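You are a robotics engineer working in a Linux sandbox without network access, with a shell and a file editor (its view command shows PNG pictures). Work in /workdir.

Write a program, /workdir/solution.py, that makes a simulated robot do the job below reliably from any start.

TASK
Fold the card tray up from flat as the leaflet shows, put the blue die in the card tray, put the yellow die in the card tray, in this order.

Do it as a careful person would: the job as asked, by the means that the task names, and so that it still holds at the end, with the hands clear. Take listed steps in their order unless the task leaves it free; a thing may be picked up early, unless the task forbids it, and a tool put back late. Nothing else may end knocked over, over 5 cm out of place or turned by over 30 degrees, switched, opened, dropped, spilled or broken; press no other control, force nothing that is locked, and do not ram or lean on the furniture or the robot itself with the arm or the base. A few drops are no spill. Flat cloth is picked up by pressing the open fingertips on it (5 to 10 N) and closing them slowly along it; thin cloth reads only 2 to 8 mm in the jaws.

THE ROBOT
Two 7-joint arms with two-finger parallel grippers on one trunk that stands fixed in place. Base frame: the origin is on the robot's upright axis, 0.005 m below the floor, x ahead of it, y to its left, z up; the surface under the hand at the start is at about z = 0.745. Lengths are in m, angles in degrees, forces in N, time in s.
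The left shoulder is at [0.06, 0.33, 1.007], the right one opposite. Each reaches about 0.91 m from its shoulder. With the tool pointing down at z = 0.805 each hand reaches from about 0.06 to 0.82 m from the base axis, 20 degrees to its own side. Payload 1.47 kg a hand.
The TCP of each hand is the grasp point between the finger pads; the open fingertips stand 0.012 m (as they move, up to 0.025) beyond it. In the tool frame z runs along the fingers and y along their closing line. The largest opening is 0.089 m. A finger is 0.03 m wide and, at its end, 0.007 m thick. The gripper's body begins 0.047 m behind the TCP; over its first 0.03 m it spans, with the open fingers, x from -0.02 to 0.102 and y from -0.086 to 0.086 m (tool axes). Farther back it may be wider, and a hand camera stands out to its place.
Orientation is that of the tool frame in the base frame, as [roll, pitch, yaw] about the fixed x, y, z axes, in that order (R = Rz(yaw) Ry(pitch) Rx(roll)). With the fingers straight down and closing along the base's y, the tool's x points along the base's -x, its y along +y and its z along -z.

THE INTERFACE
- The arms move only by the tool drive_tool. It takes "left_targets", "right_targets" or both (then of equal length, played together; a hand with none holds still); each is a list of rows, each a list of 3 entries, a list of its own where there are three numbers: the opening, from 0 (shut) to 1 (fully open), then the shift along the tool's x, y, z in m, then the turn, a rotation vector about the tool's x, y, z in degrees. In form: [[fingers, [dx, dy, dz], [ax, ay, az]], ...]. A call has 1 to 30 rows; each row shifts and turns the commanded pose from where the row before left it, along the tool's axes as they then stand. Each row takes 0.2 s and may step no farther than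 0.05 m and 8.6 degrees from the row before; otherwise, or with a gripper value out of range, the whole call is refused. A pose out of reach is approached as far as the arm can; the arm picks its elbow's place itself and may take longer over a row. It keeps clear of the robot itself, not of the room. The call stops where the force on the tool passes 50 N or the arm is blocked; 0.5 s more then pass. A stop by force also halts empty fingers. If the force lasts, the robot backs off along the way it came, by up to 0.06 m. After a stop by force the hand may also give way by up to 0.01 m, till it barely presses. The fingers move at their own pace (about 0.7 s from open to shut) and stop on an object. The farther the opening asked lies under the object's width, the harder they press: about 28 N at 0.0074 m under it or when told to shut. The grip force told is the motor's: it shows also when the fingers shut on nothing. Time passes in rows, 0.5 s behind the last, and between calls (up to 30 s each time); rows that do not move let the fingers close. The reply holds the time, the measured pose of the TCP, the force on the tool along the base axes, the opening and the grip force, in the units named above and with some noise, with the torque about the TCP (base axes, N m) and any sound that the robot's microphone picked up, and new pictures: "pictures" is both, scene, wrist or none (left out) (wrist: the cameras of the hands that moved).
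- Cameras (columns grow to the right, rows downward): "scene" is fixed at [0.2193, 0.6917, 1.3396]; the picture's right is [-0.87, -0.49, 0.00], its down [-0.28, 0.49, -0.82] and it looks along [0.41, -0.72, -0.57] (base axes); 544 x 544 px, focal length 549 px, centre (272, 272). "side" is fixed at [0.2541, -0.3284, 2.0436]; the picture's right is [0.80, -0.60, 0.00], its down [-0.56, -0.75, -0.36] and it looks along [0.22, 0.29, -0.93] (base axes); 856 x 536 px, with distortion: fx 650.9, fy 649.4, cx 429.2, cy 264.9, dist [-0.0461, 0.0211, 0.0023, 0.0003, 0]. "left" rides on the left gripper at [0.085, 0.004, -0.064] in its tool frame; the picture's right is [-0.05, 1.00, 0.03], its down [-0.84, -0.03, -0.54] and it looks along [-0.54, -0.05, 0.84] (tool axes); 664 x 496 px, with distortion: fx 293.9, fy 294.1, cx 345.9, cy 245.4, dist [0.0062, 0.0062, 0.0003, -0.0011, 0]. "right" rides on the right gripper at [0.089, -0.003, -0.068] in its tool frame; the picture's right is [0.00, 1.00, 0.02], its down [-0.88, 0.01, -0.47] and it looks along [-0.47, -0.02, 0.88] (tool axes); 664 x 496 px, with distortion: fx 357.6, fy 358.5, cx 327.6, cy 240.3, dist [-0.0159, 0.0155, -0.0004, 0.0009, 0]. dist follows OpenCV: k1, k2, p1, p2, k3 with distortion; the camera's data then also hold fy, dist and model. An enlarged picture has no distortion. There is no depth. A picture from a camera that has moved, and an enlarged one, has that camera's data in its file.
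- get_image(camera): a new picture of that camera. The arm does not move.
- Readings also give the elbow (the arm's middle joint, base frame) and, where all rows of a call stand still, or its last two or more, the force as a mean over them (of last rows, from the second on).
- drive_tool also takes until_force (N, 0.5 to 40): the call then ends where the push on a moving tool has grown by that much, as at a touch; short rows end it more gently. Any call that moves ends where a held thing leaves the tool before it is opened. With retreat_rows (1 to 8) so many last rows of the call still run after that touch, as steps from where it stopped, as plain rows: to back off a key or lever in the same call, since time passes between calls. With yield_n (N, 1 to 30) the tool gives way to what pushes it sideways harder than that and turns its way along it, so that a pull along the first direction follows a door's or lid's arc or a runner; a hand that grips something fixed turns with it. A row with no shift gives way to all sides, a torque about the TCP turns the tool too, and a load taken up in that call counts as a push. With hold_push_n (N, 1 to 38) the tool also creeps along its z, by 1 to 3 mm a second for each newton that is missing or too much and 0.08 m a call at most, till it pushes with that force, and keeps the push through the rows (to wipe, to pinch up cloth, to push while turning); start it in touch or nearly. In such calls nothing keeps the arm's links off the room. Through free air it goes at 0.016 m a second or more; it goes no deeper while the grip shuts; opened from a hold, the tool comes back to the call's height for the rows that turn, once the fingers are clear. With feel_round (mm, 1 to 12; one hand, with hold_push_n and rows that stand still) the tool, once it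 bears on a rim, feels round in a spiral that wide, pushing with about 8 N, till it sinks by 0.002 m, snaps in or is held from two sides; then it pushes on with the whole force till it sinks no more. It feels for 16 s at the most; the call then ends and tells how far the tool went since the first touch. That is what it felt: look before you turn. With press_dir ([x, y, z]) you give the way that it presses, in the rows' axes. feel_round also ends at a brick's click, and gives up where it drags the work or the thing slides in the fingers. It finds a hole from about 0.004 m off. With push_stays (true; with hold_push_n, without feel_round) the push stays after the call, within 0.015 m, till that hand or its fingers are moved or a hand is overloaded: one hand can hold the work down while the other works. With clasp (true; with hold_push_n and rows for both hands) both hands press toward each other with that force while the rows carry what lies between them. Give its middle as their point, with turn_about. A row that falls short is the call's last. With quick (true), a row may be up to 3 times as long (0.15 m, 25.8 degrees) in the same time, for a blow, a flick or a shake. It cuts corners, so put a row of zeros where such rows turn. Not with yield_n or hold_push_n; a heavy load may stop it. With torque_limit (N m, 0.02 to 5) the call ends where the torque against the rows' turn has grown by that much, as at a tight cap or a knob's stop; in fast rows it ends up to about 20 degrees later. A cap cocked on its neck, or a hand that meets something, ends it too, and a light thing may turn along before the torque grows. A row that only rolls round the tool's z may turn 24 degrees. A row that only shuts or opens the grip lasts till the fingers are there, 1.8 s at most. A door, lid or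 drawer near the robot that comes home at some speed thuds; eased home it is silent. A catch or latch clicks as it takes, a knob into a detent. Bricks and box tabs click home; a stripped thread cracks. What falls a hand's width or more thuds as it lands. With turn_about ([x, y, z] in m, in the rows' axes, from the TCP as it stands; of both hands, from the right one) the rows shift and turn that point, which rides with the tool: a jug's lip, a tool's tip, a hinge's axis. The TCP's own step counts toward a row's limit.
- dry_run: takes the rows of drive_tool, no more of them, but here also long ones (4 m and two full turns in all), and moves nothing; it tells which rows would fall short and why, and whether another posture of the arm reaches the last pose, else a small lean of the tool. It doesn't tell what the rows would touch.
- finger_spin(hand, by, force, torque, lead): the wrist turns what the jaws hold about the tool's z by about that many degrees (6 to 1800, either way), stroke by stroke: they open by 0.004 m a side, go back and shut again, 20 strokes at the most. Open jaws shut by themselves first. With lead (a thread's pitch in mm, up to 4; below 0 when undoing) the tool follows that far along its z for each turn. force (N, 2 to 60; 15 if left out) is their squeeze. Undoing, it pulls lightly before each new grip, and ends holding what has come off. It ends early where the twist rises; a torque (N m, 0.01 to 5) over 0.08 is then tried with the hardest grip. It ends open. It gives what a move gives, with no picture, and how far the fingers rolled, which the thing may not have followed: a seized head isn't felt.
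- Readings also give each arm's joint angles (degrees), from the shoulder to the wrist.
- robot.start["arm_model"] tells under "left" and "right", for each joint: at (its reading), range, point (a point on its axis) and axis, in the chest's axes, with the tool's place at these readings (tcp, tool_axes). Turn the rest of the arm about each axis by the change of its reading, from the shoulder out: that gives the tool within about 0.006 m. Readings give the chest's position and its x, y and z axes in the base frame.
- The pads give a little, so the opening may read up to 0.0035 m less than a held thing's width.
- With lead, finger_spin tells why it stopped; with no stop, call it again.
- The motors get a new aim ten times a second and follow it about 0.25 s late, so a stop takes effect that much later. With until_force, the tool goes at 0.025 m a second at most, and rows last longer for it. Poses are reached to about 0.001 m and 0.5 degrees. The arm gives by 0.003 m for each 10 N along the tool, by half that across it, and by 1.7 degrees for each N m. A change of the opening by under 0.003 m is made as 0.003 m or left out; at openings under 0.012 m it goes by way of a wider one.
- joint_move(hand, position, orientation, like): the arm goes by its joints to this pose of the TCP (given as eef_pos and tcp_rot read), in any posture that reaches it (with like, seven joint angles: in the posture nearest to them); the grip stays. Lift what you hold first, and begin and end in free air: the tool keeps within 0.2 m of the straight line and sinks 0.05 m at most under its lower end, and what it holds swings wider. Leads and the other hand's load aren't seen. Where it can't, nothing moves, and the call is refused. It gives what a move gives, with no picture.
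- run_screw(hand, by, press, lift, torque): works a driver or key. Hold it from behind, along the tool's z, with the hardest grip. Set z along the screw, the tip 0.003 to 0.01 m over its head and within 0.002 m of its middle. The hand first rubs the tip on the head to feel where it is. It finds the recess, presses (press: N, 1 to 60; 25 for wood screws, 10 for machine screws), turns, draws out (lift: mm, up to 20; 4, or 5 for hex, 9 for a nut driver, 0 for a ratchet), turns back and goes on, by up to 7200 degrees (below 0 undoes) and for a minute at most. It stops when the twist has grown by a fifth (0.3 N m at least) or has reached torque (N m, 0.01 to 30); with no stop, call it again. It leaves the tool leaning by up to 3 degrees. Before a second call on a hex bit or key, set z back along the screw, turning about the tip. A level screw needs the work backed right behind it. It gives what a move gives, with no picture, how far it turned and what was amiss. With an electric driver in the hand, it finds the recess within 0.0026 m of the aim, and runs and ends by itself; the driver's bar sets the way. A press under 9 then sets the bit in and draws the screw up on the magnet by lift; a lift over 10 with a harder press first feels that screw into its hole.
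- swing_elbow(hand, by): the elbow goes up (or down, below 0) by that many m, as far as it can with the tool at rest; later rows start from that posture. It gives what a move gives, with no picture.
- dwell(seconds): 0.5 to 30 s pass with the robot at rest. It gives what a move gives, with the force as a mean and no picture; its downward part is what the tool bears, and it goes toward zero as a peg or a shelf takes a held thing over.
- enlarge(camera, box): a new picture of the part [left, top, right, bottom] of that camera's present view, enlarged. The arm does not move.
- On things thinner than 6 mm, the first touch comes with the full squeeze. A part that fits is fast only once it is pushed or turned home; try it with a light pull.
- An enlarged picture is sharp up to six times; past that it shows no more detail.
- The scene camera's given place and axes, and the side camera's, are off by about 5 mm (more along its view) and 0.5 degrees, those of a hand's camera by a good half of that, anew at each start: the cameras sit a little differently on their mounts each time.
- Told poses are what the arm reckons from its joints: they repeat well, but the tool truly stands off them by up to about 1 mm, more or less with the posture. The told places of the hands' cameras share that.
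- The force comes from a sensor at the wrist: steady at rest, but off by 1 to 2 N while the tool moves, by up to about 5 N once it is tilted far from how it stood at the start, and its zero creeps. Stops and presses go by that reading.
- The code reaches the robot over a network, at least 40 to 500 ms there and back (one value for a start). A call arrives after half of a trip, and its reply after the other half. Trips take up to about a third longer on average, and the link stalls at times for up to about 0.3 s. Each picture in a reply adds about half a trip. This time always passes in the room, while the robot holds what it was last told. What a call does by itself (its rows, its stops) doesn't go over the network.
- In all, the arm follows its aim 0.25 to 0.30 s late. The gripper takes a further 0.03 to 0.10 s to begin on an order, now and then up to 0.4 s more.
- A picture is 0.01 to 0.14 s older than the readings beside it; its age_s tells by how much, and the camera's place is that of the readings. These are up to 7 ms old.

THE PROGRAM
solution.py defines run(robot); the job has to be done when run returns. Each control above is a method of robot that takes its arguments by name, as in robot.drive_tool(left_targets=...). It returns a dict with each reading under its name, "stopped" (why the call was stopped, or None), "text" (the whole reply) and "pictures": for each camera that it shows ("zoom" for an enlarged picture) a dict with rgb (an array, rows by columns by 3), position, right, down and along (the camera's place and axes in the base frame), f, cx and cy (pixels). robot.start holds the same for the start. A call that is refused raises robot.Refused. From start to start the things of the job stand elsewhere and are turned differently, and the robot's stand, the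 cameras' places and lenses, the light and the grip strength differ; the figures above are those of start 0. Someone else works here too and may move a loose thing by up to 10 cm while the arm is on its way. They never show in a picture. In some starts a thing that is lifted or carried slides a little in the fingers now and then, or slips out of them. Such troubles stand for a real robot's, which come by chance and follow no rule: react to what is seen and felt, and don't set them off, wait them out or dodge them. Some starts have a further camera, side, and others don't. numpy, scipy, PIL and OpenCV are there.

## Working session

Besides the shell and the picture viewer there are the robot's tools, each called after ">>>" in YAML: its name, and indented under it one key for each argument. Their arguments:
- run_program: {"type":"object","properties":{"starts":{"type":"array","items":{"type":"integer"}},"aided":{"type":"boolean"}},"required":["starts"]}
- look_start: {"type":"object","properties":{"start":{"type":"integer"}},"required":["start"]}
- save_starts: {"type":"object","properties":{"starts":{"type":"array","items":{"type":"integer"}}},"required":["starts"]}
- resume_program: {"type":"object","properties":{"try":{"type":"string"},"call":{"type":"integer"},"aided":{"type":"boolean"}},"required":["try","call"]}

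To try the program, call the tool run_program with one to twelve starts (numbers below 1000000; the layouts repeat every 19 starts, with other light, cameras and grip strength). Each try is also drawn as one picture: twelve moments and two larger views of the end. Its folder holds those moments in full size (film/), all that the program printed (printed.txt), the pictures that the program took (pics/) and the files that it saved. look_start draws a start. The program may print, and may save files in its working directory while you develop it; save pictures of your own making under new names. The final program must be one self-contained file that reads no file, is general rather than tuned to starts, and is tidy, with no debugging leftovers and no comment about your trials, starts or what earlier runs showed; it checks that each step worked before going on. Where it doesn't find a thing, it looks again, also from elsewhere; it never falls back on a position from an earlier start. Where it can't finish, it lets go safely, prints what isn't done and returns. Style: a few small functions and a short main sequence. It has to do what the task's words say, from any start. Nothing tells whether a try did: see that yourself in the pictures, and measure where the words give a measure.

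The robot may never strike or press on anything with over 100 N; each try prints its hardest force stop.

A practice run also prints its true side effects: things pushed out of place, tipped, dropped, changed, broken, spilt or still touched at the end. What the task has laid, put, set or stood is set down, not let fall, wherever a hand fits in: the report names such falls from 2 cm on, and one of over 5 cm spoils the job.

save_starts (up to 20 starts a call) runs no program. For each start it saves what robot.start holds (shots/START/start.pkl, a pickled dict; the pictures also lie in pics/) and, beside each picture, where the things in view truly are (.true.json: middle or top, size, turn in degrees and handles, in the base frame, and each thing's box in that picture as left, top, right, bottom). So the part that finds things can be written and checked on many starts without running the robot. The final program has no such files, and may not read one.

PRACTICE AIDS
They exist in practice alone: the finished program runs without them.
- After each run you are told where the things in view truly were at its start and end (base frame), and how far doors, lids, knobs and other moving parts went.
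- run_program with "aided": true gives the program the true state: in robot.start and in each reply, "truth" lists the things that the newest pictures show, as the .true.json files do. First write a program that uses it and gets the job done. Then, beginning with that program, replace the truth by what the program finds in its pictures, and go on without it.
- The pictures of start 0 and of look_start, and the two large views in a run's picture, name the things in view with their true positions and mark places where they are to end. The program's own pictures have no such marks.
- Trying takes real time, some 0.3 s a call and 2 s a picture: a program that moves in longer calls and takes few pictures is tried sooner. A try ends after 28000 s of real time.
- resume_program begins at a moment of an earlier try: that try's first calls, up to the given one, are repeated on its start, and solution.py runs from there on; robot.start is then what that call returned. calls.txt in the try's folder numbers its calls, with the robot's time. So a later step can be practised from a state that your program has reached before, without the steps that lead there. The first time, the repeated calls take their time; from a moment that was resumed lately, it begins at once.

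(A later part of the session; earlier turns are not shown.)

>>> run_program:
  starts: [98,118,139,161,181,201,221,243,263,283,303,306]

```text
start 98: the program ran to its end; ended at 855 s after 402 calls; force stops 0; side effects: none; picture: runs/037_start98/film.png
truly, at the start (base frame, m): card tray middle [0.494, 0.032, 0.738], turned -88.0 degrees; blue die middle [0.572, 0.286, 0.749], turned 62.0 degrees; card tray inside top [0.498, 0.032, 0.739], turned -88.0 degrees; yellow die middle [0.551, -0.357, 0.747], turned -157.0 degrees; card tray left front ear middle [0.403, 0.151, 0.738], turned to 0.0 degrees (shut 90.0, open 0.0); card tray left outer wall middle [0.49, 0.157, 0.738], turned to 0.0 degrees (shut 90.0, open 0.0); card tray left wall top middle [0.489, 0.187, 0.738], turned to 0.0 degrees (shut 90.0, open 0.0); card tray left inner wall middle [0.488, 0.216, 0.738], turned to 0.0 degrees (shut 90.0, open 0.0); card tray right front ear middle [0.412, -0.093, 0.738], turned to 0.0 degrees (shut 90.0, open 0.0); card tray right wall top middle [0.499, -0.123, 0.738], turned to 0.0 degrees (shut 90.0, open 0.0); card tray right inner wall middle [0.5, -0.152, 0.738], turned to 0.0 degrees (shut 90.0, open 0.0); card tray right outer wall middle [0.498, -0.093, 0.738], turned to 0.0 degrees (shut 90.0, open 0.0); card tray front wall middle [0.406, 0.029, 0.738], turned to 0.0 degrees (shut 90.0, open 0.0); card tray left back ear middle [0.577, 0.157, 0.738], turned to 0.0 degrees (shut 90.0, open 0.0); card tray right back ear middle [0.585, -0.087, 0.738], turned to 0.0 degrees (shut 90.0, open 0.0); card tray back wall middle [0.582, 0.035, 0.738], turned to 0.0 degrees (shut 90.0, open 0.0)
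truly, at the end (base frame, m): card tray middle [0.506, -0.04, 0.738], turned -93.0 degrees; blue die middle [0.509, -0.02, 0.752], turned -28.0 degrees; card tray inside top [0.51, -0.04, 0.739], turned -93.0 degrees; yellow die middle [0.501, -0.095, 0.75], turned -158.0 degrees; card tray right wall top middle [0.5, -0.135, 0.791], turned to 93.7 degrees (shut 90.0, open 0.0); card tray right outer wall middle [0.5, -0.138, 0.764], turned to 89.5 degrees (shut 90.0, open 0.0); card tray right inner wall middle [0.501, -0.131, 0.764], turned to 85.6 degrees (shut 90.0, open 0.0); card tray left wall top middle [0.511, 0.055, 0.791], turned to 93.2 degrees (shut 90.0, open 0.0); card tray right front ear middle [0.466, -0.133, 0.763], turned to 89.5 degrees (shut 90.0, open 0.0); card tray right back ear middle [0.535, -0.137, 0.763], turned to 89.5 degrees (shut 90.0, open 0.0); card tray left outer wall middle [0.511, 0.059, 0.764], turned to 89.5 degrees (shut 90.0, open 0.0); card tray left front ear middle [0.476, 0.057, 0.763], turned to 89.5 degrees (shut 90.0, open 0.0); card tray left inner wall middle [0.51, 0.052, 0.764], turned to 86.0 degrees (shut 90.0, open 0.0); card tray left back ear middle [0.545, 0.053, 0.763], turned to 89.5 degrees (shut 90.0, open 0.0); card tray front wall middle [0.444, -0.036, 0.764], turned to 89.4 degrees (shut 90.0, open 0.0); card tray back wall middle [0.567, -0.043, 0.764], turned to 89.4 degrees (shut 90.0, open 0.0)
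truly, parts that move: card tray left front ear turns from 90 (shut) to 0 (open) degrees: 0 at the start, -25.4 to 150.8 on the way, 89.5 at the end; card tray left outer wall turns from 90 (shut) to 0 (open) degrees: 0 at the start, 0 to 91.1 on the way, 89.5 at the end; card tray left wall top turns from 90 (shut) to 0 (open) degrees: 0 at the start, 0 to 98.5 on the way, 93.2 at the end; card tray left inner wall turns from 90 (shut) to 0 (open) degrees: 0 at the start, 0 to 109.3 on the way, 86 at the end; card tray right front ear turns from 90 (shut) to 0 (open) degrees: 0 at the start, -25.4 to 152 on the way, 89.5 at the end; card tray right wall top turns from 90 (shut) to 0 (open) degrees: 0 at the start, 0 to 99.7 on the way, 93.7 at the end; card tray right inner wall turns from 90 (shut) to 0 (open) degrees: 0 at the start, 0 to 108.1 on the way, 85.6 at the end; card tray right outer wall turns from 90 (shut) to 0 (open) degrees: 0 at the start, 0 to 91.1 on the way, 89.5 at the end
Done: the tray is folded and both dice lie in it.

start 118: the program ran to its end; ended at 867 s after 375 calls; force stops 0; side effects: none; picture: runs/037_start118/film.png
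truly, at the start (base frame, m): card tray middle [0.471, 0.018, 0.745], turned -109.0 degrees; blue die middle [0.458, 0.279, 0.755], turned 131.0 degrees; card tray inside top [0.475, 0.016, 0.746], turned -109.0 degrees; yellow die middle [0.562, -0.293, 0.755], turned -61.0 degrees; card tray right wall top middle [0.422, -0.129, 0.745], turned to 0.0 degrees (shut 90.0, open 0.0); card tray right inner wall middle [0.413, -0.157, 0.745], turned to 0.0 degrees (shut 90.0, open 0.0); card tray right outer wall middle [0.431, -0.101, 0.745], turned to 0.0 degrees (shut 90.0, open 0.0); card tray right back ear middle [0.515, -0.126, 0.745], turned to 0.0 degrees (shut 90.0, open 0.0); card tray right front ear middle [0.35, -0.07, 0.745], turned to 0.0 degrees (shut 90.0, open 0.0); card tray left front ear middle [0.428, 0.161, 0.745], turned to 0.0 degrees (shut 90.0, open 0.0); card tray left inner wall middle [0.53, 0.192, 0.745], turned to 0.0 degrees (shut 90.0, open 0.0); card tray left wall top middle [0.52, 0.165, 0.745], turned to 0.0 degrees (shut 90.0, open 0.0); card tray left outer wall middle [0.511, 0.136, 0.745], turned to 0.0 degrees (shut 90.0, open 0.0); card tray back wall middle [0.555, -0.01, 0.745], turned to 0.0 degrees (shut 90.0, open 0.0); card tray front wall middle [0.387, 0.046, 0.745], turned to 0.0 degrees (shut 90.0, open 0.0); card tray left back ear middle [0.592, 0.106, 0.745], turned to 0.0 degrees (shut 90.0, open 0.0)
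truly, at the end (base frame, m): card tray middle [0.472, -0.001, 0.745], turned -93.0 degrees; blue die middle [0.473, 0.019, 0.758], turned 41.0 degrees; card tray inside top [0.476, -0.001, 0.746], turned -93.0 degrees; yellow die middle [0.47, -0.056, 0.757], turned -57.0 degrees; card tray right wall top middle [0.468, -0.096, 0.798], turned to 92.7 degrees (shut 90.0, open 0.0); card tray right outer wall middle [0.468, -0.1, 0.771], turned to 89.5 degrees (shut 90.0, open 0.0); card tray right inner wall middle [0.468, -0.092, 0.771], turned to 86.5 degrees (shut 90.0, open 0.0); card tray left wall top middle [0.476, 0.094, 0.798], turned to 92.6 degrees (shut 90.0, open 0.0); card tray right back ear middle [0.502, -0.098, 0.77], turned to 89.5 degrees (shut 90.0, open 0.0); card tray right front ear middle [0.433, -0.095, 0.77], turned to 89.5 degrees (shut 90.0, open 0.0); card tray left outer wall middle [0.476, 0.097, 0.771], turned to 89.5 degrees (shut 90.0, open 0.0); card tray left inner wall middle [0.476, 0.09, 0.771], turned to 86.6 degrees (shut 90.0, open 0.0); card tray left front ear middle [0.442, 0.095, 0.77], turned to 89.5 degrees (shut 90.0, open 0.0); card tray left back ear middle [0.511, 0.092, 0.77], turned to 89.5 degrees (shut 90.0, open 0.0); card tray back wall middle [0.534, -0.004, 0.771], turned to 89.4 degrees (shut 90.0, open 0.0); card tray front wall middle [0.41, 0.002, 0.771], turned to 89.4 degrees (shut 90.0, open 0.0)
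truly, parts that move: card tray right wall top turns from 90 (shut) to 0 (open) degrees: 0 at the start, 0 to 99.5 on the way, 92.7 at the end; card tray right inner wall turns from 90 (shut) to 0 (open) degrees: 0 at the start, 0 to 108.8 on the way, 86.5 at the end; card tray right outer wall turns from 90 (shut) to 0 (open) degrees: 0 at the start, 0 to 90.6 on the way, 89.5 at the end; card tray right back ear turns from 90 (shut) to 0 (open) degrees: 0 at the start, -27.9 to 147.4 on the way, 89.5 at the end; card tray right front ear turns from 90 (shut) to 0 (open) degrees: 0 at the start, -40.1 to 146.4 on the way, 89.5 at the end; card tray left front ear turns from 90 (shut) to 0 (open) degrees: 0 at the start, -40.1 to 148.4 on the way, 89.5 at the end; card tray left inner wall turns from 90 (shut) to 0 (open) degrees: 0 at the start, 0 to 109.5 on the way, 86.6 at the end; card tray left wall top turns from 90 (shut) to 0 (open) degrees: 0 at the start, 0 to 98.5 on the way, 92.6 at the end
Done: the tray is folded and both dice lie in it.

start 139: the program ran to its end; ended at 930 s after 393 calls; force stops 0; side effects: none; picture: runs/037_start139/film.png
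truly, at the start (base frame, m): card tray middle [0.471, 0.099, 0.75], turned -94.0 degrees; blue die middle [0.482, 0.347, 0.761], turned 123.0 degrees; card tray inside top [0.475, 0.099, 0.751], turned -94.0 degrees; yellow die middle [0.46, -0.281, 0.761], turned 85.0 degrees; card tray right inner wall middle [0.457, -0.085, 0.75], turned to 0.0 degrees (shut 90.0, open 0.0); card tray right wall top middle [0.459, -0.056, 0.75], turned to 0.0 degrees (shut 90.0, open 0.0); card tray right outer wall middle [0.461, -0.026, 0.75], turned to 0.0 degrees (shut 90.0, open 0.0); card tray right front ear middle [0.375, -0.016, 0.75], turned to 0.0 degrees (shut 90.0, open 0.0); card tray right back ear middle [0.548, -0.03, 0.75], turned to 0.0 degrees (shut 90.0, open 0.0); card tray left front ear middle [0.394, 0.227, 0.75], turned to 0.0 degrees (shut 90.0, open 0.0); card tray left wall top middle [0.483, 0.253, 0.75], turned to 0.0 degrees (shut 90.0, open 0.0); card tray left inner wall middle [0.486, 0.282, 0.75], turned to 0.0 degrees (shut 90.0, open 0.0); card tray left outer wall middle [0.481, 0.223, 0.75], turned to 0.0 degrees (shut 90.0, open 0.0); card tray front wall middle [0.383, 0.106, 0.75], turned to 0.0 degrees (shut 90.0, open 0.0); card tray back wall middle [0.559, 0.092, 0.75], turned to 0.0 degrees (shut 90.0, open 0.0); card tray left back ear middle [0.567, 0.214, 0.75], turned to 0.0 degrees (shut 90.0, open 0.0)
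truly, at the end (base frame, m): card tray middle [0.444, 0.008, 0.75], turned -92.0 degrees; blue die middle [0.446, 0.03, 0.764], turned 33.0 degrees; card tray inside top [0.448, 0.008, 0.751], turned -92.0 degrees; yellow die middle [0.443, -0.047, 0.764], turned 85.0 degrees; card tray right wall top middle [0.44, -0.087, 0.803], turned to 92.7 degrees (shut 90.0, open 0.0); card tray right outer wall middle [0.44, -0.091, 0.777], turned to 89.5 degrees (shut 90.0, open 0.0); card tray right inner wall middle [0.441, -0.084, 0.777], turned to 86.5 degrees (shut 90.0, open 0.0); card tray right back ear middle [0.475, -0.089, 0.775], turned to 89.5 degrees (shut 90.0, open 0.0); card tray right front ear middle [0.406, -0.086, 0.775], turned to 89.5 degrees (shut 90.0, open 0.0); card tray left wall top middle [0.448, 0.103, 0.803], turned to 92.5 degrees (shut 90.0, open 0.0); card tray left outer wall middle [0.448, 0.106, 0.777], turned to 89.5 degrees (shut 90.0, open 0.0); card tray left inner wall middle [0.447, 0.099, 0.777], turned to 86.7 degrees (shut 90.0, open 0.0); card tray left front ear middle [0.413, 0.104, 0.775], turned to 89.5 degrees (shut 90.0, open 0.0); card tray left back ear middle [0.482, 0.101, 0.775], turned to 89.5 degrees (shut 90.0, open 0.0); card tray back wall middle [0.506, 0.005, 0.777], turned to 89.4 degrees (shut 90.0, open 0.0); card tray front wall middle [0.382, 0.01, 0.777], turned to 89.4 degrees (shut 90.0, open 0.0)
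truly, parts that move: card tray right inner wall turns from 90 (shut) to 0 (open) degrees: 0 at the start, 0 to 108 on the way, 86.5 at the end; card tray right wall top turns from 90 (shut) to 0 (open) degrees: 0 at the start, 0 to 100 on the way, 92.7 at the end; card tray right outer wall turns from 90 (shut) to 0 (open) degrees: 0 at the start, 0 to 90.6 on the way, 89.5 at the end; card tray right front ear turns from 90 (shut) to 0 (open) degrees: 0 at the start, -34.4 to 154.4 on the way, 89.5 at the end; card tray right back ear turns from 90 (shut) to 0 (open) degrees: 0 at the start, -25.6 to 145 on the way, 89.5 at the end; card tray left front ear turns from 90 (shut) to 0 (open) degrees: 0 at the start, -34.4 to 149.3 on the way, 89.5 at the end; card tray left wall top turns from 90 (shut) to 0 (open) degrees: 0 at the start, 0 to 99.7 on the way, 92.5 at the end; card tray left inner wall turns from 90 (shut) to 0 (open) degrees: 0 at the start, 0 to 110 on the way, 86.7 at the end
Done: the tray is folded and both dice lie in it.

start 161: the program ran to its end; ended at 809 s after 414 calls; force stops 1, the hardest at 51 N; side effects: none; picture: runs/037_start161/film.png
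truly, at the start (base frame, m): card tray middle [0.494, 0.073, 0.736], turned -120.0 degrees; blue die middle [0.429, 0.334, 0.747], turned 18.0 degrees; card tray inside top [0.498, 0.071, 0.737], turned -120.0 degrees; yellow die middle [0.526, -0.301, 0.747], turned -86.0 degrees; card tray right inner wall middle [0.403, -0.088, 0.736], turned to 0.0 degrees (shut 90.0, open 0.0); card tray right wall top middle [0.418, -0.062, 0.736], turned to 0.0 degrees (shut 90.0, open 0.0); card tray right back ear middle [0.509, -0.076, 0.736], turned to 0.0 degrees (shut 90.0, open 0.0); card tray right outer wall middle [0.433, -0.036, 0.736], turned to 0.0 degrees (shut 90.0, open 0.0); card tray right front ear middle [0.358, 0.009, 0.736], turned to 0.0 degrees (shut 90.0, open 0.0); card tray left front ear middle [0.479, 0.222, 0.736], turned to 0.0 degrees (shut 90.0, open 0.0); card tray back wall middle [0.571, 0.029, 0.736], turned to 0.0 degrees (shut 90.0, open 0.0); card tray left wall top middle [0.57, 0.207, 0.736], turned to 0.0 degrees (shut 90.0, open 0.0); card tray left inner wall middle [0.585, 0.233, 0.736], turned to 0.0 degrees (shut 90.0, open 0.0); card tray left outer wall middle [0.556, 0.181, 0.736], turned to 0.0 degrees (shut 90.0, open 0.0); card tray front wall middle [0.417, 0.116, 0.736], turned to 0.0 degrees (shut 90.0, open 0.0); card tray left back ear middle [0.63, 0.136, 0.736], turned to 0.0 degrees (shut 90.0, open 0.0)
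truly, at the end (base frame, m): card tray middle [0.445, -0.014, 0.736], turned -92.0 degrees; blue die middle [0.447, 0.008, 0.75], turned -72.0 degrees; card tray inside top [0.449, -0.014, 0.737], turned -92.0 degrees; yellow die middle [0.442, -0.069, 0.75], turned -82.0 degrees; card tray right wall top middle [0.443, -0.109, 0.789], turned to 93.6 degrees (shut 90.0, open 0.0); card tray right outer wall middle [0.443, -0.112, 0.763], turned to 89.5 degrees (shut 90.0, open 0.0); card tray right inner wall middle [0.443, -0.105, 0.762], turned to 85.7 degrees (shut 90.0, open 0.0); card tray left wall top middle [0.448, 0.081, 0.789], turned to 93.4 degrees (shut 90.0, open 0.0); card tray right front ear middle [0.408, -0.108, 0.761], turned to 89.5 degrees (shut 90.0, open 0.0); card tray right back ear middle [0.477, -0.11, 0.761], turned to 89.5 degrees (shut 90.0, open 0.0); card tray left outer wall middle [0.448, 0.085, 0.763], turned to 89.5 degrees (shut 90.0, open 0.0); card tray left inner wall middle [0.448, 0.078, 0.762], turned to 85.8 degrees (shut 90.0, open 0.0); card tray left front ear middle [0.414, 0.082, 0.761], turned to 89.5 degrees (shut 90.0, open 0.0); card tray left back ear middle [0.483, 0.08, 0.761], turned to 89.5 degrees (shut 90.0, open 0.0); card tray front wall middle [0.384, -0.012, 0.763], turned to 89.4 degrees (shut 90.0, open 0.0); card tray back wall middle [0.507, -0.016, 0.763], turned to 89.4 degrees (shut 90.0, open 0.0)
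truly, parts that move: card tray right inner wall turns from 90 (shut) to 0 (open) degrees: 0 at the start, 0 to 108.5 on the way, 85.7 at the end; card tray right wall top turns from 90 (shut) to 0 (open) degrees: 0 at the start, 0 to 99.8 on the way, 93.6 at the end; card tray right back ear turns from 90 (shut) to 0 (open) degrees: 0 at the start, -31.9 to 142.7 on the way, 89.5 at the end; card tray right outer wall turns from 90 (shut) to 0 (open) degrees: 0 at the start, 0 to 90.5 on the way, 89.5 at the end; card tray right front ear turns from 90 (shut) to 0 (open) degrees: 0 at the start, -40.8 to 153.9 on the way, 89.5 at the end; card tray left front ear turns from 90 (shut) to 0 (open) degrees: 0 at the start, -40.8 to 146.4 on the way, 89.5 at the end; card tray back wall turns from 90 (shut) to 0 (open) degrees: 0 at the start, 0 to 147.7 on the way, 89.4 at the end; card tray left wall top turns from 90 (shut) to 0 (open) degrees: 0 at the start, 0 to 98.9 on the way, 93.4 at the end
roll_end was broken off: stopped in row 6 (right hand): the force on the tool passed its limit at 51 N (the readings are from after the stop); the commanded pose is now the measured one
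Done: the tray is folded and both dice lie in it.

start 181: the program ran to its end; ended at 841 s after 385 calls; force stops 0; side effects: none; picture: runs/037_start181/film.png
truly, at the start (base frame, m): card tray middle [0.524, -0.076, 0.741], turned 77.0 degrees; blue die middle [0.446, 0.294, 0.751], turned 174.0 degrees; card tray inside top [0.52, -0.075, 0.742], turned 77.0 degrees; yellow die middle [0.55, -0.367, 0.751], turned 26.0 degrees; card tray right back ear middle [0.466, 0.062, 0.741], turned to 0.0 degrees (shut 90.0, open 0.0); card tray right inner wall middle [0.564, 0.104, 0.741], turned to 0.0 degrees (shut 90.0, open 0.0); card tray right wall top middle [0.558, 0.075, 0.741], turned to 0.0 degrees (shut 90.0, open 0.0); card tray right outer wall middle [0.551, 0.046, 0.741], turned to 0.0 degrees (shut 90.0, open 0.0); card tray back wall middle [0.438, -0.057, 0.741], turned to 0.0 degrees (shut 90.0, open 0.0); card tray left back ear middle [0.413, -0.176, 0.741], turned to 0.0 degrees (shut 90.0, open 0.0); card tray left inner wall middle [0.484, -0.256, 0.741], turned to 0.0 degrees (shut 90.0, open 0.0); card tray right front ear middle [0.635, 0.024, 0.741], turned to 0.0 degrees (shut 90.0, open 0.0); card tray left wall top middle [0.49, -0.227, 0.741], turned to 0.0 degrees (shut 90.0, open 0.0); card tray left outer wall middle [0.497, -0.198, 0.741], turned to 0.0 degrees (shut 90.0, open 0.0); card tray left front ear middle [0.582, -0.214, 0.741], turned to 0.0 degrees (shut 90.0, open 0.0); card tray front wall middle [0.61, -0.095, 0.741], turned to 0.0 degrees (shut 90.0, open 0.0)
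truly, at the end (base frame, m): card tray middle [0.457, -0.043, 0.74], turned 86.0 degrees; blue die middle [0.458, -0.022, 0.754], turned 84.0 degrees; card tray inside top [0.453, -0.043, 0.742], turned 86.0 degrees; yellow die middle [0.454, -0.097, 0.754], turned 26.0 degrees; card tray left wall top middle [0.45, -0.138, 0.793], turned to 93.0 degrees (shut 90.0, open 0.0); card tray right wall top middle [0.463, 0.052, 0.793], turned to 92.6 degrees (shut 90.0, open 0.0); card tray left outer wall middle [0.45, -0.141, 0.767], turned to 89.5 degrees (shut 90.0, open 0.0); card tray left inner wall middle [0.45, -0.134, 0.767], turned to 86.2 degrees (shut 90.0, open 0.0); card tray left back ear middle [0.416, -0.136, 0.766], turned to 89.5 degrees (shut 90.0, open 0.0); card tray left front ear middle [0.485, -0.14, 0.766], turned to 89.5 degrees (shut 90.0, open 0.0); card tray right outer wall middle [0.463, 0.055, 0.767], turned to 89.5 degrees (shut 90.0, open 0.0); card tray right back ear middle [0.428, 0.054, 0.766], turned to 89.5 degrees (shut 90.0, open 0.0); card tray right inner wall middle [0.463, 0.048, 0.767], turned to 86.6 degrees (shut 90.0, open 0.0); card tray right front ear middle [0.497, 0.049, 0.766], turned to 89.5 degrees (shut 90.0, open 0.0); card tray back wall middle [0.395, -0.039, 0.767], turned to 89.4 degrees (shut 90.0, open 0.0); card tray front wall middle [0.518, -0.047, 0.767], turned to 89.4 degrees (shut 90.0, open 0.0)
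truly, parts that move: card tray right back ear turns from 90 (shut) to 0 (open) degrees: 0 at the start, -46.2 to 150.6 on the way, 89.5 at the end; card tray right inner wall turns from 90 (shut) to 0 (open) degrees: 0 at the start, 0 to 109.5 on the way, 86.6 at the end; card tray right wall top turns from 90 (shut) to 0 (open) degrees: 0 at the start, 0 to 99.1 on the way, 92.6 at the end; card tray right outer wall turns from 90 (shut) to 0 (open) degrees: 0 at the start, 0 to 90.6 on the way, 89.5 at the end; card tray back wall turns from 90 (shut) to 0 (open) degrees: 0 at the start, 0 to 151.1 on the way, 89.4 at the end; card tray left back ear turns from 90 (shut) to 0 (open) degrees: 0 at the start, -46.2 to 150.2 on the way, 89.5 at the end; card tray left inner wall turns from 90 (shut) to 0 (open) degrees: 0 at the start, 0 to 107.5 on the way, 86.2 at the end; card tray right front ear turns from 90 (shut) to 0 (open) degrees: 0 at the start, -27.9 to 145.7 on the way, 89.5 at the end
Done: the tray is folded and both dice lie in it.

start 201: the program ran to its end; ended at 852 s after 431 calls; force stops 1, the hardest at 50 N; side effects: none; picture: runs/037_start201/film.png
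truly, at the start (base frame, m): card tray middle [0.471, 0.021, 0.732], turned -85.0 degrees; blue die middle [0.525, 0.319, 0.743], turned 15.0 degrees; card tray inside top [0.475, 0.021, 0.734], turned -85.0 degrees; yellow die middle [0.472, -0.291, 0.743], turned 148.0 degrees; card tray left inner wall middle [0.456, 0.204, 0.732], turned to 0.0 degrees (shut 90.0, open 0.0); card tray left wall top middle [0.459, 0.175, 0.732], turned to 0.0 degrees (shut 90.0, open 0.0); card tray left outer wall middle [0.461, 0.145, 0.732], turned to 0.0 degrees (shut 90.0, open 0.0); card tray left back ear middle [0.548, 0.149, 0.732], turned to 0.0 degrees (shut 90.0, open 0.0); card tray left front ear middle [0.375, 0.135, 0.732], turned to 0.0 degrees (shut 90.0, open 0.0); card tray right inner wall middle [0.486, -0.163, 0.732], turned to 0.0 degrees (shut 90.0, open 0.0); card tray right wall top middle [0.484, -0.134, 0.732], turned to 0.0 degrees (shut 90.0, open 0.0); card tray right front ear middle [0.394, -0.108, 0.732], turned to 0.0 degrees (shut 90.0, open 0.0); card tray right outer wall middle [0.481, -0.104, 0.732], turned to 0.0 degrees (shut 90.0, open 0.0); card tray back wall middle [0.559, 0.028, 0.732], turned to 0.0 degrees (shut 90.0, open 0.0); card tray front wall middle [0.383, 0.014, 0.732], turned to 0.0 degrees (shut 90.0, open 0.0); card tray right back ear middle [0.567, -0.094, 0.732], turned to 0.0 degrees (shut 90.0, open 0.0)
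truly, at the end (base frame, m): card tray middle [0.44, -0.002, 0.732], turned -92.0 degrees; blue die middle [0.441, 0.018, 0.745], turned -75.0 degrees; card tray inside top [0.444, -0.002, 0.734], turned -92.0 degrees; yellow die middle [0.439, -0.057, 0.746], turned 147.0 degrees; card tray right wall top middle [0.436, -0.098, 0.785], turned to 93.1 degrees (shut 90.0, open 0.0); card tray right outer wall middle [0.436, -0.101, 0.759], turned to 89.5 degrees (shut 90.0, open 0.0); card tray right inner wall middle [0.436, -0.094, 0.759], turned to 86.1 degrees (shut 90.0, open 0.0); card tray left wall top middle [0.443, 0.093, 0.785], turned to 92.6 degrees (shut 90.0, open 0.0); card tray right front ear middle [0.402, -0.096, 0.758], turned to 89.5 degrees (shut 90.0, open 0.0); card tray right back ear middle [0.471, -0.099, 0.758], turned to 89.5 degrees (shut 90.0, open 0.0); card tray left outer wall middle [0.443, 0.096, 0.759], turned to 89.5 degrees (shut 90.0, open 0.0); card tray left inner wall middle [0.443, 0.089, 0.759], turned to 86.6 degrees (shut 90.0, open 0.0); card tray left front ear middle [0.409, 0.094, 0.758], turned to 89.5 degrees (shut 90.0, open 0.0); card tray left back ear middle [0.478, 0.091, 0.758], turned to 89.5 degrees (shut 90.0, open 0.0); card tray front wall middle [0.378, 0.0, 0.759], turned to 89.4 degrees (shut 90.0, open 0.0); card tray back wall middle [0.502, -0.005, 0.759], turned to 89.4 degrees (shut 90.0, open 0.0)
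truly, parts that move: card tray left inner wall turns from 90 (shut) to 0 (open) degrees: 0 at the start, 0 to 109.1 on the way, 86.6 at the end; card tray left wall top turns from 90 (shut) to 0 (open) degrees: 0 at the start, 0 to 98.6 on the way, 92.6 at the end; card tray left outer wall turns from 90 (shut) to 0 (open) degrees: 0 at the start, 0 to 90.5 on the way, 89.5 at the end; card tray left back ear turns from 90 (shut) to 0 (open) degrees: 0 at the start, -28.3 to 144.7 on the way, 89.5 at the end; card tray left front ear turns from 90 (shut) to 0 (open) degrees: 0 at the start, -40.9 to 147 on the way, 89.5 at the end; card tray right inner wall turns from 90 (shut) to 0 (open) degrees: 0 at the start, 0 to 108.1 on the way, 86.1 at the end; card tray right wall top turns from 90 (shut) to 0 (open) degrees: 0 at the start, 0 to 98.8 on the way, 93.1 at the end; card tray right front ear turns from 90 (shut) to 0 (open) degrees: 0 at the start, -40.9 to 151.9 on the way, 89.5 at the end
roll_end was broken off: stopped in row 1 (right hand): the force on the tool passed its limit at 50 N (the readings are from after the stop); the commanded pose is now the measured one
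carry_die was broken off: the yellow die slipped out
Done: the tray is folded and both dice lie in it.

start 221: the program ran to its end; ended at 894 s after 400 calls; force stops 0; side effects: none; picture: runs/037_start221/film.png
truly, at the start (base frame, m): card tray middle [0.632, -0.058, 0.732], turned -82.0 degrees; blue die middle [0.562, 0.32, 0.743], turned -24.0 degrees; card tray inside top [0.636, -0.057, 0.733], turned -82.0 degrees; yellow die middle [0.595, -0.29, 0.742], turned -24.0 degrees; card tray right front ear middle [0.563, -0.19, 0.732], turned to 0.0 degrees (shut 90.0, open 0.0); card tray right outer wall middle [0.649, -0.182, 0.732], turned to -0.0 degrees (shut 90.0, open 0.0); card tray right wall top middle [0.653, -0.211, 0.732], turned to 0.0 degrees (shut 90.0, open 0.0); card tray right inner wall middle [0.657, -0.24, 0.732], turned to 0.0 degrees (shut 90.0, open 0.0); card tray front wall middle [0.545, -0.07, 0.732], turned to -0.0 degrees (shut 90.0, open 0.0); card tray right back ear middle [0.735, -0.167, 0.732], turned to -0.0 degrees (shut 90.0, open 0.0); card tray back wall middle [0.72, -0.046, 0.732], turned to -0.0 degrees (shut 90.0, open 0.0); card tray left front ear middle [0.53, 0.051, 0.732], turned to -0.0 degrees (shut 90.0, open 0.0); thick washer middle [0.704, -0.408, 0.741], turned -93.0 degrees; card tray left inner wall middle [0.607, 0.125, 0.732], turned to 0.0 degrees (shut 90.0, open 0.0); card tray left outer wall middle [0.615, 0.066, 0.732], turned to -0.0 degrees (shut 90.0, open 0.0); card tray left wall top middle [0.611, 0.096, 0.732], turned to 0.0 degrees (shut 90.0, open 0.0)
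truly, at the end (base frame, m): card tray middle [0.5, -0.002, 0.731], turned -92.0 degrees; blue die middle [0.501, 0.02, 0.746], turned -112.0 degrees; card tray inside top [0.504, -0.002, 0.733], turned -92.0 degrees; yellow die middle [0.499, -0.055, 0.744], turned -22.0 degrees; card tray right wall top middle [0.497, -0.097, 0.784], turned to 93.5 degrees (shut 90.0, open 0.0); card tray right outer wall middle [0.497, -0.1, 0.758], turned to 89.5 degrees (shut 90.0, open 0.0); card tray right inner wall middle [0.497, -0.093, 0.758], turned to 85.7 degrees (shut 90.0, open 0.0); card tray right back ear middle [0.532, -0.098, 0.757], turned to 89.5 degrees (shut 90.0, open 0.0); card tray left wall top middle [0.503, 0.094, 0.784], turned to 92.8 degrees (shut 90.0, open 0.0); card tray right front ear middle [0.463, -0.096, 0.757], turned to 89.5 degrees (shut 90.0, open 0.0); card tray left outer wall middle [0.503, 0.097, 0.758], turned to 89.5 degrees (shut 90.0, open 0.0); card tray left inner wall middle [0.502, 0.09, 0.758], turned to 86.4 degrees (shut 90.0, open 0.0); card tray left front ear middle [0.468, 0.094, 0.757], turned to 89.5 degrees (shut 90.0, open 0.0); card tray left back ear middle [0.537, 0.092, 0.757], turned to 89.5 degrees (shut 90.0, open 0.0); card tray back wall middle [0.562, -0.003, 0.758], turned to 89.4 degrees (shut 90.0, open 0.0); card tray front wall middle [0.438, 0.0, 0.758], turned to 89.4 degrees (shut 90.0, open 0.0)
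truly, parts that move: card tray right front ear turns from 90 (shut) to 0 (open) degrees: 0 at the start, -33.5 to 151 on the way, 89.5 at the end; card tray right outer wall turns from 90 (shut) to 0 (open) degrees: -0 at the start, -0 to 90.5 on the way, 89.5 at the end; card tray right wall top turns from 90 (shut) to 0 (open) degrees: 0 at the start, 0 to 99.8 on the way, 93.5 at the end; card tray right inner wall turns from 90 (shut) to 0 (open) degrees: 0 at the start, 0 to 107.6 on the way, 85.7 at the end; card tray front wall turns from 90 (shut) to 0 (open) degrees: -0 at the start, -0 to 148 on the way, 89.4 at the end; card tray right back ear turns from 90 (shut) to 0 (open) degrees: -0 at the start, -26.1 to 147.3 on the way, 89.5 at the end; card tray back wall turns from 90 (shut) to 0 (open) degrees: -0 at the start, -0 to 145.5 on the way, 89.4 at the end; card tray left front ear turns from 90 (shut) to 0 (open) degrees: -0 at the start, -33.5 to 150.5 on the way, 89.5 at the end
Done: the tray is folded and both dice lie in it.

start 243: the program ran to its end; ended at 830 s after 396 calls; force stops 0; side effects: none; picture: runs/037_start243/film.png
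truly, at the start (base frame, m): card tray middle [0.435, -0.036, 0.736], turned -76.0 degrees; blue die middle [0.469, 0.235, 0.746], turned -108.0 degrees; card tray inside top [0.439, -0.035, 0.738], turned -76.0 degrees; yellow die middle [0.518, -0.326, 0.746], turned 2.0 degrees; card tray left back ear middle [0.489, 0.104, 0.736], turned to 0.0 degrees (shut 90.0, open 0.0); card tray left inner wall middle [0.39, 0.143, 0.736], turned to 0.0 degrees (shut 90.0, open 0.0); card tray left wall top middle [0.397, 0.114, 0.736], turned to 0.0 degrees (shut 90.0, open 0.0); card tray right inner wall middle [0.481, -0.214, 0.736], turned to 0.0 degrees (shut 90.0, open 0.0); card tray left outer wall middle [0.404, 0.085, 0.736], turned to 0.0 degrees (shut 90.0, open 0.0); card tray right wall top middle [0.474, -0.186, 0.736], turned to 0.0 degrees (shut 90.0, open 0.0); card tray right front ear middle [0.381, -0.176, 0.736], turned to 0.0 degrees (shut 90.0, open 0.0); card tray back wall middle [0.521, -0.014, 0.736], turned to 0.0 degrees (shut 90.0, open 0.0); card tray right outer wall middle [0.466, -0.157, 0.736], turned to 0.0 degrees (shut 90.0, open 0.0); card tray right back ear middle [0.55, -0.133, 0.736], turned to 0.0 degrees (shut 90.0, open 0.0); card tray front wall middle [0.35, -0.058, 0.736], turned to 0.0 degrees (shut 90.0, open 0.0); card tray leaflet middle [0.752, -0.11, 0.867], turned -77.0 degrees
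truly, at the end (base frame, m): card tray middle [0.449, -0.036, 0.736], turned -92.0 degrees; blue die middle [0.45, -0.014, 0.749], turned 163.0 degrees; card tray inside top [0.453, -0.036, 0.737], turned -92.0 degrees; yellow die middle [0.448, -0.089, 0.749], turned 3.0 degrees; card tray right wall top middle [0.446, -0.131, 0.789], turned to 93.5 degrees (shut 90.0, open 0.0); card tray right outer wall middle [0.446, -0.134, 0.763], turned to 89.5 degrees (shut 90.0, open 0.0); card tray right inner wall middle [0.446, -0.127, 0.763], turned to 85.7 degrees (shut 90.0, open 0.0); card tray left wall top middle [0.452, 0.059, 0.789], turned to 93.6 degrees (shut 90.0, open 0.0); card tray right back ear middle [0.48, -0.132, 0.762], turned to 89.5 degrees (shut 90.0, open 0.0); card tray right front ear middle [0.411, -0.13, 0.762], turned to 89.5 degrees (shut 90.0, open 0.0); card tray left outer wall middle [0.452, 0.062, 0.763], turned to 89.5 degrees (shut 90.0, open 0.0); card tray left inner wall middle [0.451, 0.055, 0.763], turned to 85.6 degrees (shut 90.0, open 0.0); card tray left front ear middle [0.417, 0.06, 0.762], turned to 89.5 degrees (shut 90.0, open 0.0); card tray left back ear middle [0.486, 0.058, 0.762], turned to 89.5 degrees (shut 90.0, open 0.0); card tray back wall middle [0.51, -0.038, 0.763], turned to 89.4 degrees (shut 90.0, open 0.0); card tray front wall middle [0.387, -0.034, 0.763], turned to 89.4 degrees (shut 90.0, open 0.0)
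truly, parts that move: card tray left back ear turns from 90 (shut) to 0 (open) degrees: 0 at the start, -28.4 to 145.7 on the way, 89.5 at the end; card tray left inner wall turns from 90 (shut) to 0 (open) degrees: 0 at the start, 0 to 109.2 on the way, 85.6 at the end; card tray left wall top turns from 90 (shut) to 0 (open) degrees: 0 at the start, 0 to 99.1 on the way, 93.6 at the end; card tray right inner wall turns from 90 (shut) to 0 (open) degrees: 0 at the start, 0 to 108 on the way, 85.7 at the end; card tray left outer wall turns from 90 (shut) to 0 (open) degrees: 0 at the start, 0 to 90.5 on the way, 89.5 at the end; card tray right wall top turns from 90 (shut) to 0 (open) degrees: 0 at the start, 0 to 99.9 on the way, 93.5 at the end; card tray right front ear turns from 90 (shut) to 0 (open) degrees: 0 at the start, -33.4 to 148.6 on the way, 89.5 at the end; card tray back wall turns from 90 (shut) to 0 (open) degrees: 0 at the start, 0 to 146.9 on the way, 89.4 at the end
Done: the tray is folded and both dice lie in it.

start 263: the program ran to its end; ended at 830 s after 406 calls; force stops 1, the hardest at 50 N; side effects: none; picture: runs/037_start263/film.png
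truly, at the start (base frame, m): card tray middle [0.634, -0.039, 0.736], turned -70.0 degrees; blue die middle [0.71, 0.342, 0.747], turned 121.0 degrees; card tray inside top [0.638, -0.038, 0.738], turned -70.0 degrees; yellow die middle [0.638, -0.297, 0.746], turned -105.0 degrees; card tray right front ear middle [0.593, -0.183, 0.736], turned to 0.0 degrees (shut 90.0, open 0.0); card tray front wall middle [0.551, -0.069, 0.736], turned to 0.0 degrees (shut 90.0, open 0.0); card tray left front ear middle [0.511, 0.047, 0.736], turned to 0.0 degrees (shut 90.0, open 0.0); card tray right outer wall middle [0.676, -0.157, 0.736], turned to 0.0 degrees (shut 90.0, open 0.0); card tray right wall top middle [0.686, -0.185, 0.736], turned to 0.0 degrees (shut 90.0, open 0.0); card tray right inner wall middle [0.696, -0.213, 0.736], turned to 0.0 degrees (shut 90.0, open 0.0); card tray left outer wall middle [0.592, 0.079, 0.736], turned to 0.0 degrees (shut 90.0, open 0.0)
truly, at the end (base frame, m): card tray middle [0.573, -0.006, 0.736], turned -92.0 degrees; blue die middle [0.575, 0.013, 0.75], turned 31.0 degrees; card tray inside top [0.577, -0.007, 0.738], turned -92.0 degrees; yellow die middle [0.573, -0.062, 0.749], turned -106.0 degrees; card tray right wall top middle [0.569, -0.102, 0.789], turned to 93.6 degrees (shut 90.0, open 0.0); card tray right outer wall middle [0.569, -0.105, 0.763], turned to 89.5 degrees (shut 90.0, open 0.0); card tray right inner wall middle [0.569, -0.098, 0.763], turned to 85.6 degrees (shut 90.0, open 0.0); card tray left wall top middle [0.577, 0.089, 0.789], turned to 92.7 degrees (shut 90.0, open 0.0); card tray right back ear middle [0.604, -0.103, 0.762], turned to 89.5 degrees (shut 90.0, open 0.0); card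 tray right front ear middle [0.535, -0.1, 0.762], turned to 89.5 degrees (shut 90.0, open 0.0); card tray left outer wall middle [0.577, 0.092, 0.763], turned to 89.5 degrees (shut 90.0, open 0.0); card tray left inner wall middle [0.577, 0.085, 0.763], turned to 86.5 degrees (shut 90.0, open 0.0); card tray left front ear middle [0.542, 0.09, 0.762], turned to 89.5 degrees (shut 90.0, open 0.0); card tray left back ear middle [0.612, 0.087, 0.762], turned to 89.5 degrees (shut 90.0, open 0.0); card tray back wall middle [0.635, -0.009, 0.763], turned to 89.4 degrees (shut 90.0, open 0.0); card tray front wall middle [0.511, -0.004, 0.763], turned to 89.4 degrees (shut 90.0, open 0.0)
truly, parts that move: card tray right front ear turns from 90 (shut) to 0 (open) degrees: 0 at the start, -27.9 to 155.4 on the way, 89.5 at the end; card tray front wall turns from 90 (shut) to 0 (open) degrees: 0 at the start, 0 to 146.6 on the way, 89.4 at the end; card tray left front ear turns from 90 (shut) to 0 (open) degrees: 0 at the start, -27.9 to 149.2 on the way, 89.5 at the end; card tray right outer wall turns from 90 (shut) to 0 (open) degrees: 0 at the start, 0 to 90.5 on the way, 89.5 at the end; card tray right wall top turns from 90 (shut) to 0 (open) degrees: 0 at the start, 0 to 99.2 on the way, 93.6 at the end; card tray right inner wall turns from 90 (shut) to 0 (open) degrees: 0 at the start, 0 to 108.2 on the way, 85.6 at the end; card tray left outer wall turns from 90 (shut) to 0 (open) degrees: 0 at the start, 0 to 91.2 on the way, 89.5 at the end; card tray left inner wall turns from 90 (shut) to 0 (open) degrees: 0 at the start, 0 to 109.3 on the way, 86.5 at the end
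lift_end was broken off: stopped in row 6 (right hand): the force on the tool passed its limit at 50 N (the readings are from after the stop); the commanded pose is now the measured one
Done: the tray is folded and both dice lie in it.

start 283: the program ran to its end; ended at 901 s after 415 calls; force stops 0; side effects: none; picture: runs/037_start283/film.png
truly, at the start (base frame, m): card tray middle [0.526, -0.057, 0.735], turned -56.0 degrees; blue die middle [0.453, 0.305, 0.745], turned -125.0 degrees; card tray inside top [0.53, -0.054, 0.737], turned -56.0 degrees; yellow die middle [0.567, -0.299, 0.746], turned -158.0 degrees; card tray right front ear middle [0.522, -0.206, 0.735], turned to 0.0 degrees (shut 90.0, open 0.0); card tray right inner wall middle [0.628, -0.21, 0.735], turned to 0.0 degrees (shut 90.0, open 0.0); card tray right wall top middle [0.612, -0.186, 0.735], turned to 0.0 degrees (shut 90.0, open 0.0); card tray right outer wall middle [0.596, -0.161, 0.735], turned to 0.0 degrees (shut 90.0, open 0.0); card tray left inner wall middle [0.424, 0.097, 0.735], turned to 0.0 degrees (shut 90.0, open 0.0); card tray left wall top middle [0.441, 0.072, 0.735], turned to 0.0 degrees (shut 90.0, open 0.0); card tray front wall middle [0.453, -0.105, 0.735], turned to 0.0 degrees (shut 90.0, open 0.0); card tray left outer wall middle [0.457, 0.047, 0.735], turned to 0.0 degrees (shut 90.0, open 0.0); card tray left back ear middle [0.531, 0.093, 0.735], turned to 0.0 degrees (shut 90.0, open 0.0); thick washer middle [0.698, -0.377, 0.744], turned -112.0 degrees; card tray left front ear middle [0.387, -0.003, 0.735], turned to 0.0 degrees (shut 90.0, open 0.0); card tray right back ear middle [0.666, -0.11, 0.735], turned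 to 0.0 degrees (shut 90.0, open 0.0)
truly, at the end (base frame, m): card tray middle [0.486, -0.013, 0.735], turned -91.0 degrees; blue die middle [0.488, 0.009, 0.748], turned 145.0 degrees; card tray inside top [0.49, -0.013, 0.737], turned -91.0 degrees; yellow die middle [0.487, -0.068, 0.749], turned -164.0 degrees; card tray right wall top middle [0.483, -0.108, 0.788], turned to 93.2 degrees (shut 90.0, open 0.0); card tray right outer wall middle [0.483, -0.111, 0.762], turned to 89.5 degrees (shut 90.0, open 0.0); card tray right inner wall middle [0.483, -0.104, 0.762], turned to 86.0 degrees (shut 90.0, open 0.0); card tray right front ear middle [0.449, -0.107, 0.761], turned to 89.5 degrees (shut 90.0, open 0.0); card tray left wall top middle [0.488, 0.082, 0.788], turned to 93.2 degrees (shut 90.0, open 0.0); card tray right back ear middle [0.518, -0.109, 0.761], turned to 89.5 degrees (shut 90.0, open 0.0); card tray left outer wall middle [0.488, 0.086, 0.762], turned to 89.5 degrees (shut 90.0, open 0.0); card tray left inner wall middle [0.488, 0.078, 0.762], turned to 86.0 degrees (shut 90.0, open 0.0); card tray left front ear middle [0.453, 0.083, 0.761], turned to 89.5 degrees (shut 90.0, open 0.0); card tray left back ear middle [0.522, 0.081, 0.761], turned to 89.5 degrees (shut 90.0, open 0.0); card tray front wall middle [0.424, -0.011, 0.762], turned to 89.4 degrees (shut 90.0, open 0.0); card tray back wall middle [0.547, -0.014, 0.762], turned to 89.4 degrees (shut 90.0, open 0.0)
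truly, parts that move: card tray right front ear turns from 90 (shut) to 0 (open) degrees: 0 at the start, -41.3 to 147.6 on the way, 89.5 at the end; card tray right inner wall turns from 90 (shut) to 0 (open) degrees: 0 at the start, 0 to 108 on the way, 86 at the end; card tray right wall top turns from 90 (shut) to 0 (open) degrees: 0 at the start, 0 to 99.1 on the way, 93.2 at the end; card tray right outer wall turns from 90 (shut) to 0 (open) degrees: 0 at the start, 0 to 90.6 on the way, 89.5 at the end; card tray left inner wall turns from 90 (shut) to 0 (open) degrees: 0 at the start, 0 to 108.3 on the way, 86 at the end; card tray left wall top turns from 90 (shut) to 0 (open) degrees: 0 at the start, 0 to 98.8 on the way, 93.2 at the end; card tray front wall turns from 90 (shut) to 0 (open) degrees: 0 at the start, 0 to 149.8 on the way, 89.4 at the end; card tray left outer wall turns from 90 (shut) to 0 (open) degrees: 0 at the start, 0 to 90.5 on the way, 89.5 at the end
carry_die was broken off: the jaws missed the yellow die
Done: the tray is folded and both dice lie in it.

start 303: the program ran to its end; ended at 855 s after 436 calls; force stops 1, the hardest at 50 N; side effects: none; picture: runs/037_start303/film.png
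truly, at the start (base frame, m): card tray middle [0.421, -0.037, 0.74], turned 74.0 degrees; blue die middle [0.414, 0.205, 0.751], turned 90.0 degrees; card tray inside top [0.417, -0.036, 0.742], turned 74.0 degrees; yellow die middle [0.457, -0.357, 0.75], turned -97.0 degrees; card tray right inner wall middle [0.471, 0.14, 0.74], turned to 0.0 degrees (shut 90.0, open 0.0); card tray right wall top middle [0.463, 0.112, 0.74], turned to 0.0 degrees (shut 90.0, open 0.0); card tray right outer wall middle [0.455, 0.083, 0.74], turned to 0.0 degrees (shut 90.0, open 0.0); card tray right back ear middle [0.371, 0.104, 0.74], turned to 0.0 degrees (shut 90.0, open 0.0); card tray left inner wall middle [0.371, -0.214, 0.74], turned to 0.0 degrees (shut 90.0, open 0.0); card tray left wall top middle [0.379, -0.186, 0.74], turned to 0.0 degrees (shut 90.0, open 0.0); card tray left front ear middle [0.471, -0.178, 0.74], turned to 0.0 degrees (shut 90.0, open 0.0); card tray right front ear middle [0.538, 0.057, 0.74], turned to 0.0 degrees (shut 90.0, open 0.0); card tray left outer wall middle [0.387, -0.157, 0.74], turned to 0.0 degrees (shut 90.0, open 0.0); card tray back wall middle [0.336, -0.013, 0.74], turned to 0.0 degrees (shut 90.0, open 0.0); card tray left back ear middle [0.304, -0.131, 0.74], turned to 0.0 degrees (shut 90.0, open 0.0); card tray front wall middle [0.506, -0.061, 0.74], turned to 0.0 degrees (shut 90.0, open 0.0)
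truly, at the end (base frame, m): card tray middle [0.4, -0.196, 0.74], turned 88.0 degrees; blue die middle [0.401, -0.173, 0.754], turned 2.0 degrees; card tray inside top [0.396, -0.196, 0.742], turned 88.0 degrees; yellow die middle [0.399, -0.251, 0.753], turned -76.0 degrees; card tray left wall top middle [0.397, -0.291, 0.793], turned to 93.8 degrees (shut 90.0, open 0.0); card tray left outer wall middle [0.397, -0.294, 0.767], turned to 89.5 degrees (shut 90.0, open 0.0); card tray left inner wall middle [0.397, -0.287, 0.767], turned to 85.5 degrees (shut 90.0, open 0.0); card tray right wall top middle [0.403, -0.101, 0.793], turned to 93.3 degrees (shut 90.0, open 0.0); card tray left front ear middle [0.431, -0.292, 0.765], turned to 89.5 degrees (shut 90.0, open 0.0); card tray left back ear middle [0.363, -0.29, 0.766], turned to 89.5 degrees (shut 90.0, open 0.0); card tray right outer wall middle [0.403, -0.097, 0.767], turned to 89.5 degrees (shut 90.0, open 0.0); card tray right inner wall middle [0.403, -0.105, 0.767], turned to 85.9 degrees (shut 90.0, open 0.0); card tray right back ear middle [0.369, -0.1, 0.766], turned to 89.5 degrees (shut 90.0, open 0.0); card tray right front ear middle [0.437, -0.102, 0.765], turned to 89.5 degrees (shut 90.0, open 0.0); card tray front wall middle [0.461, -0.198, 0.767], turned to 90.5 degrees (shut 90.0, open 0.0); card tray back wall middle [0.338, -0.194, 0.767], turned to 89.4 degrees (shut 90.0, open 0.0)
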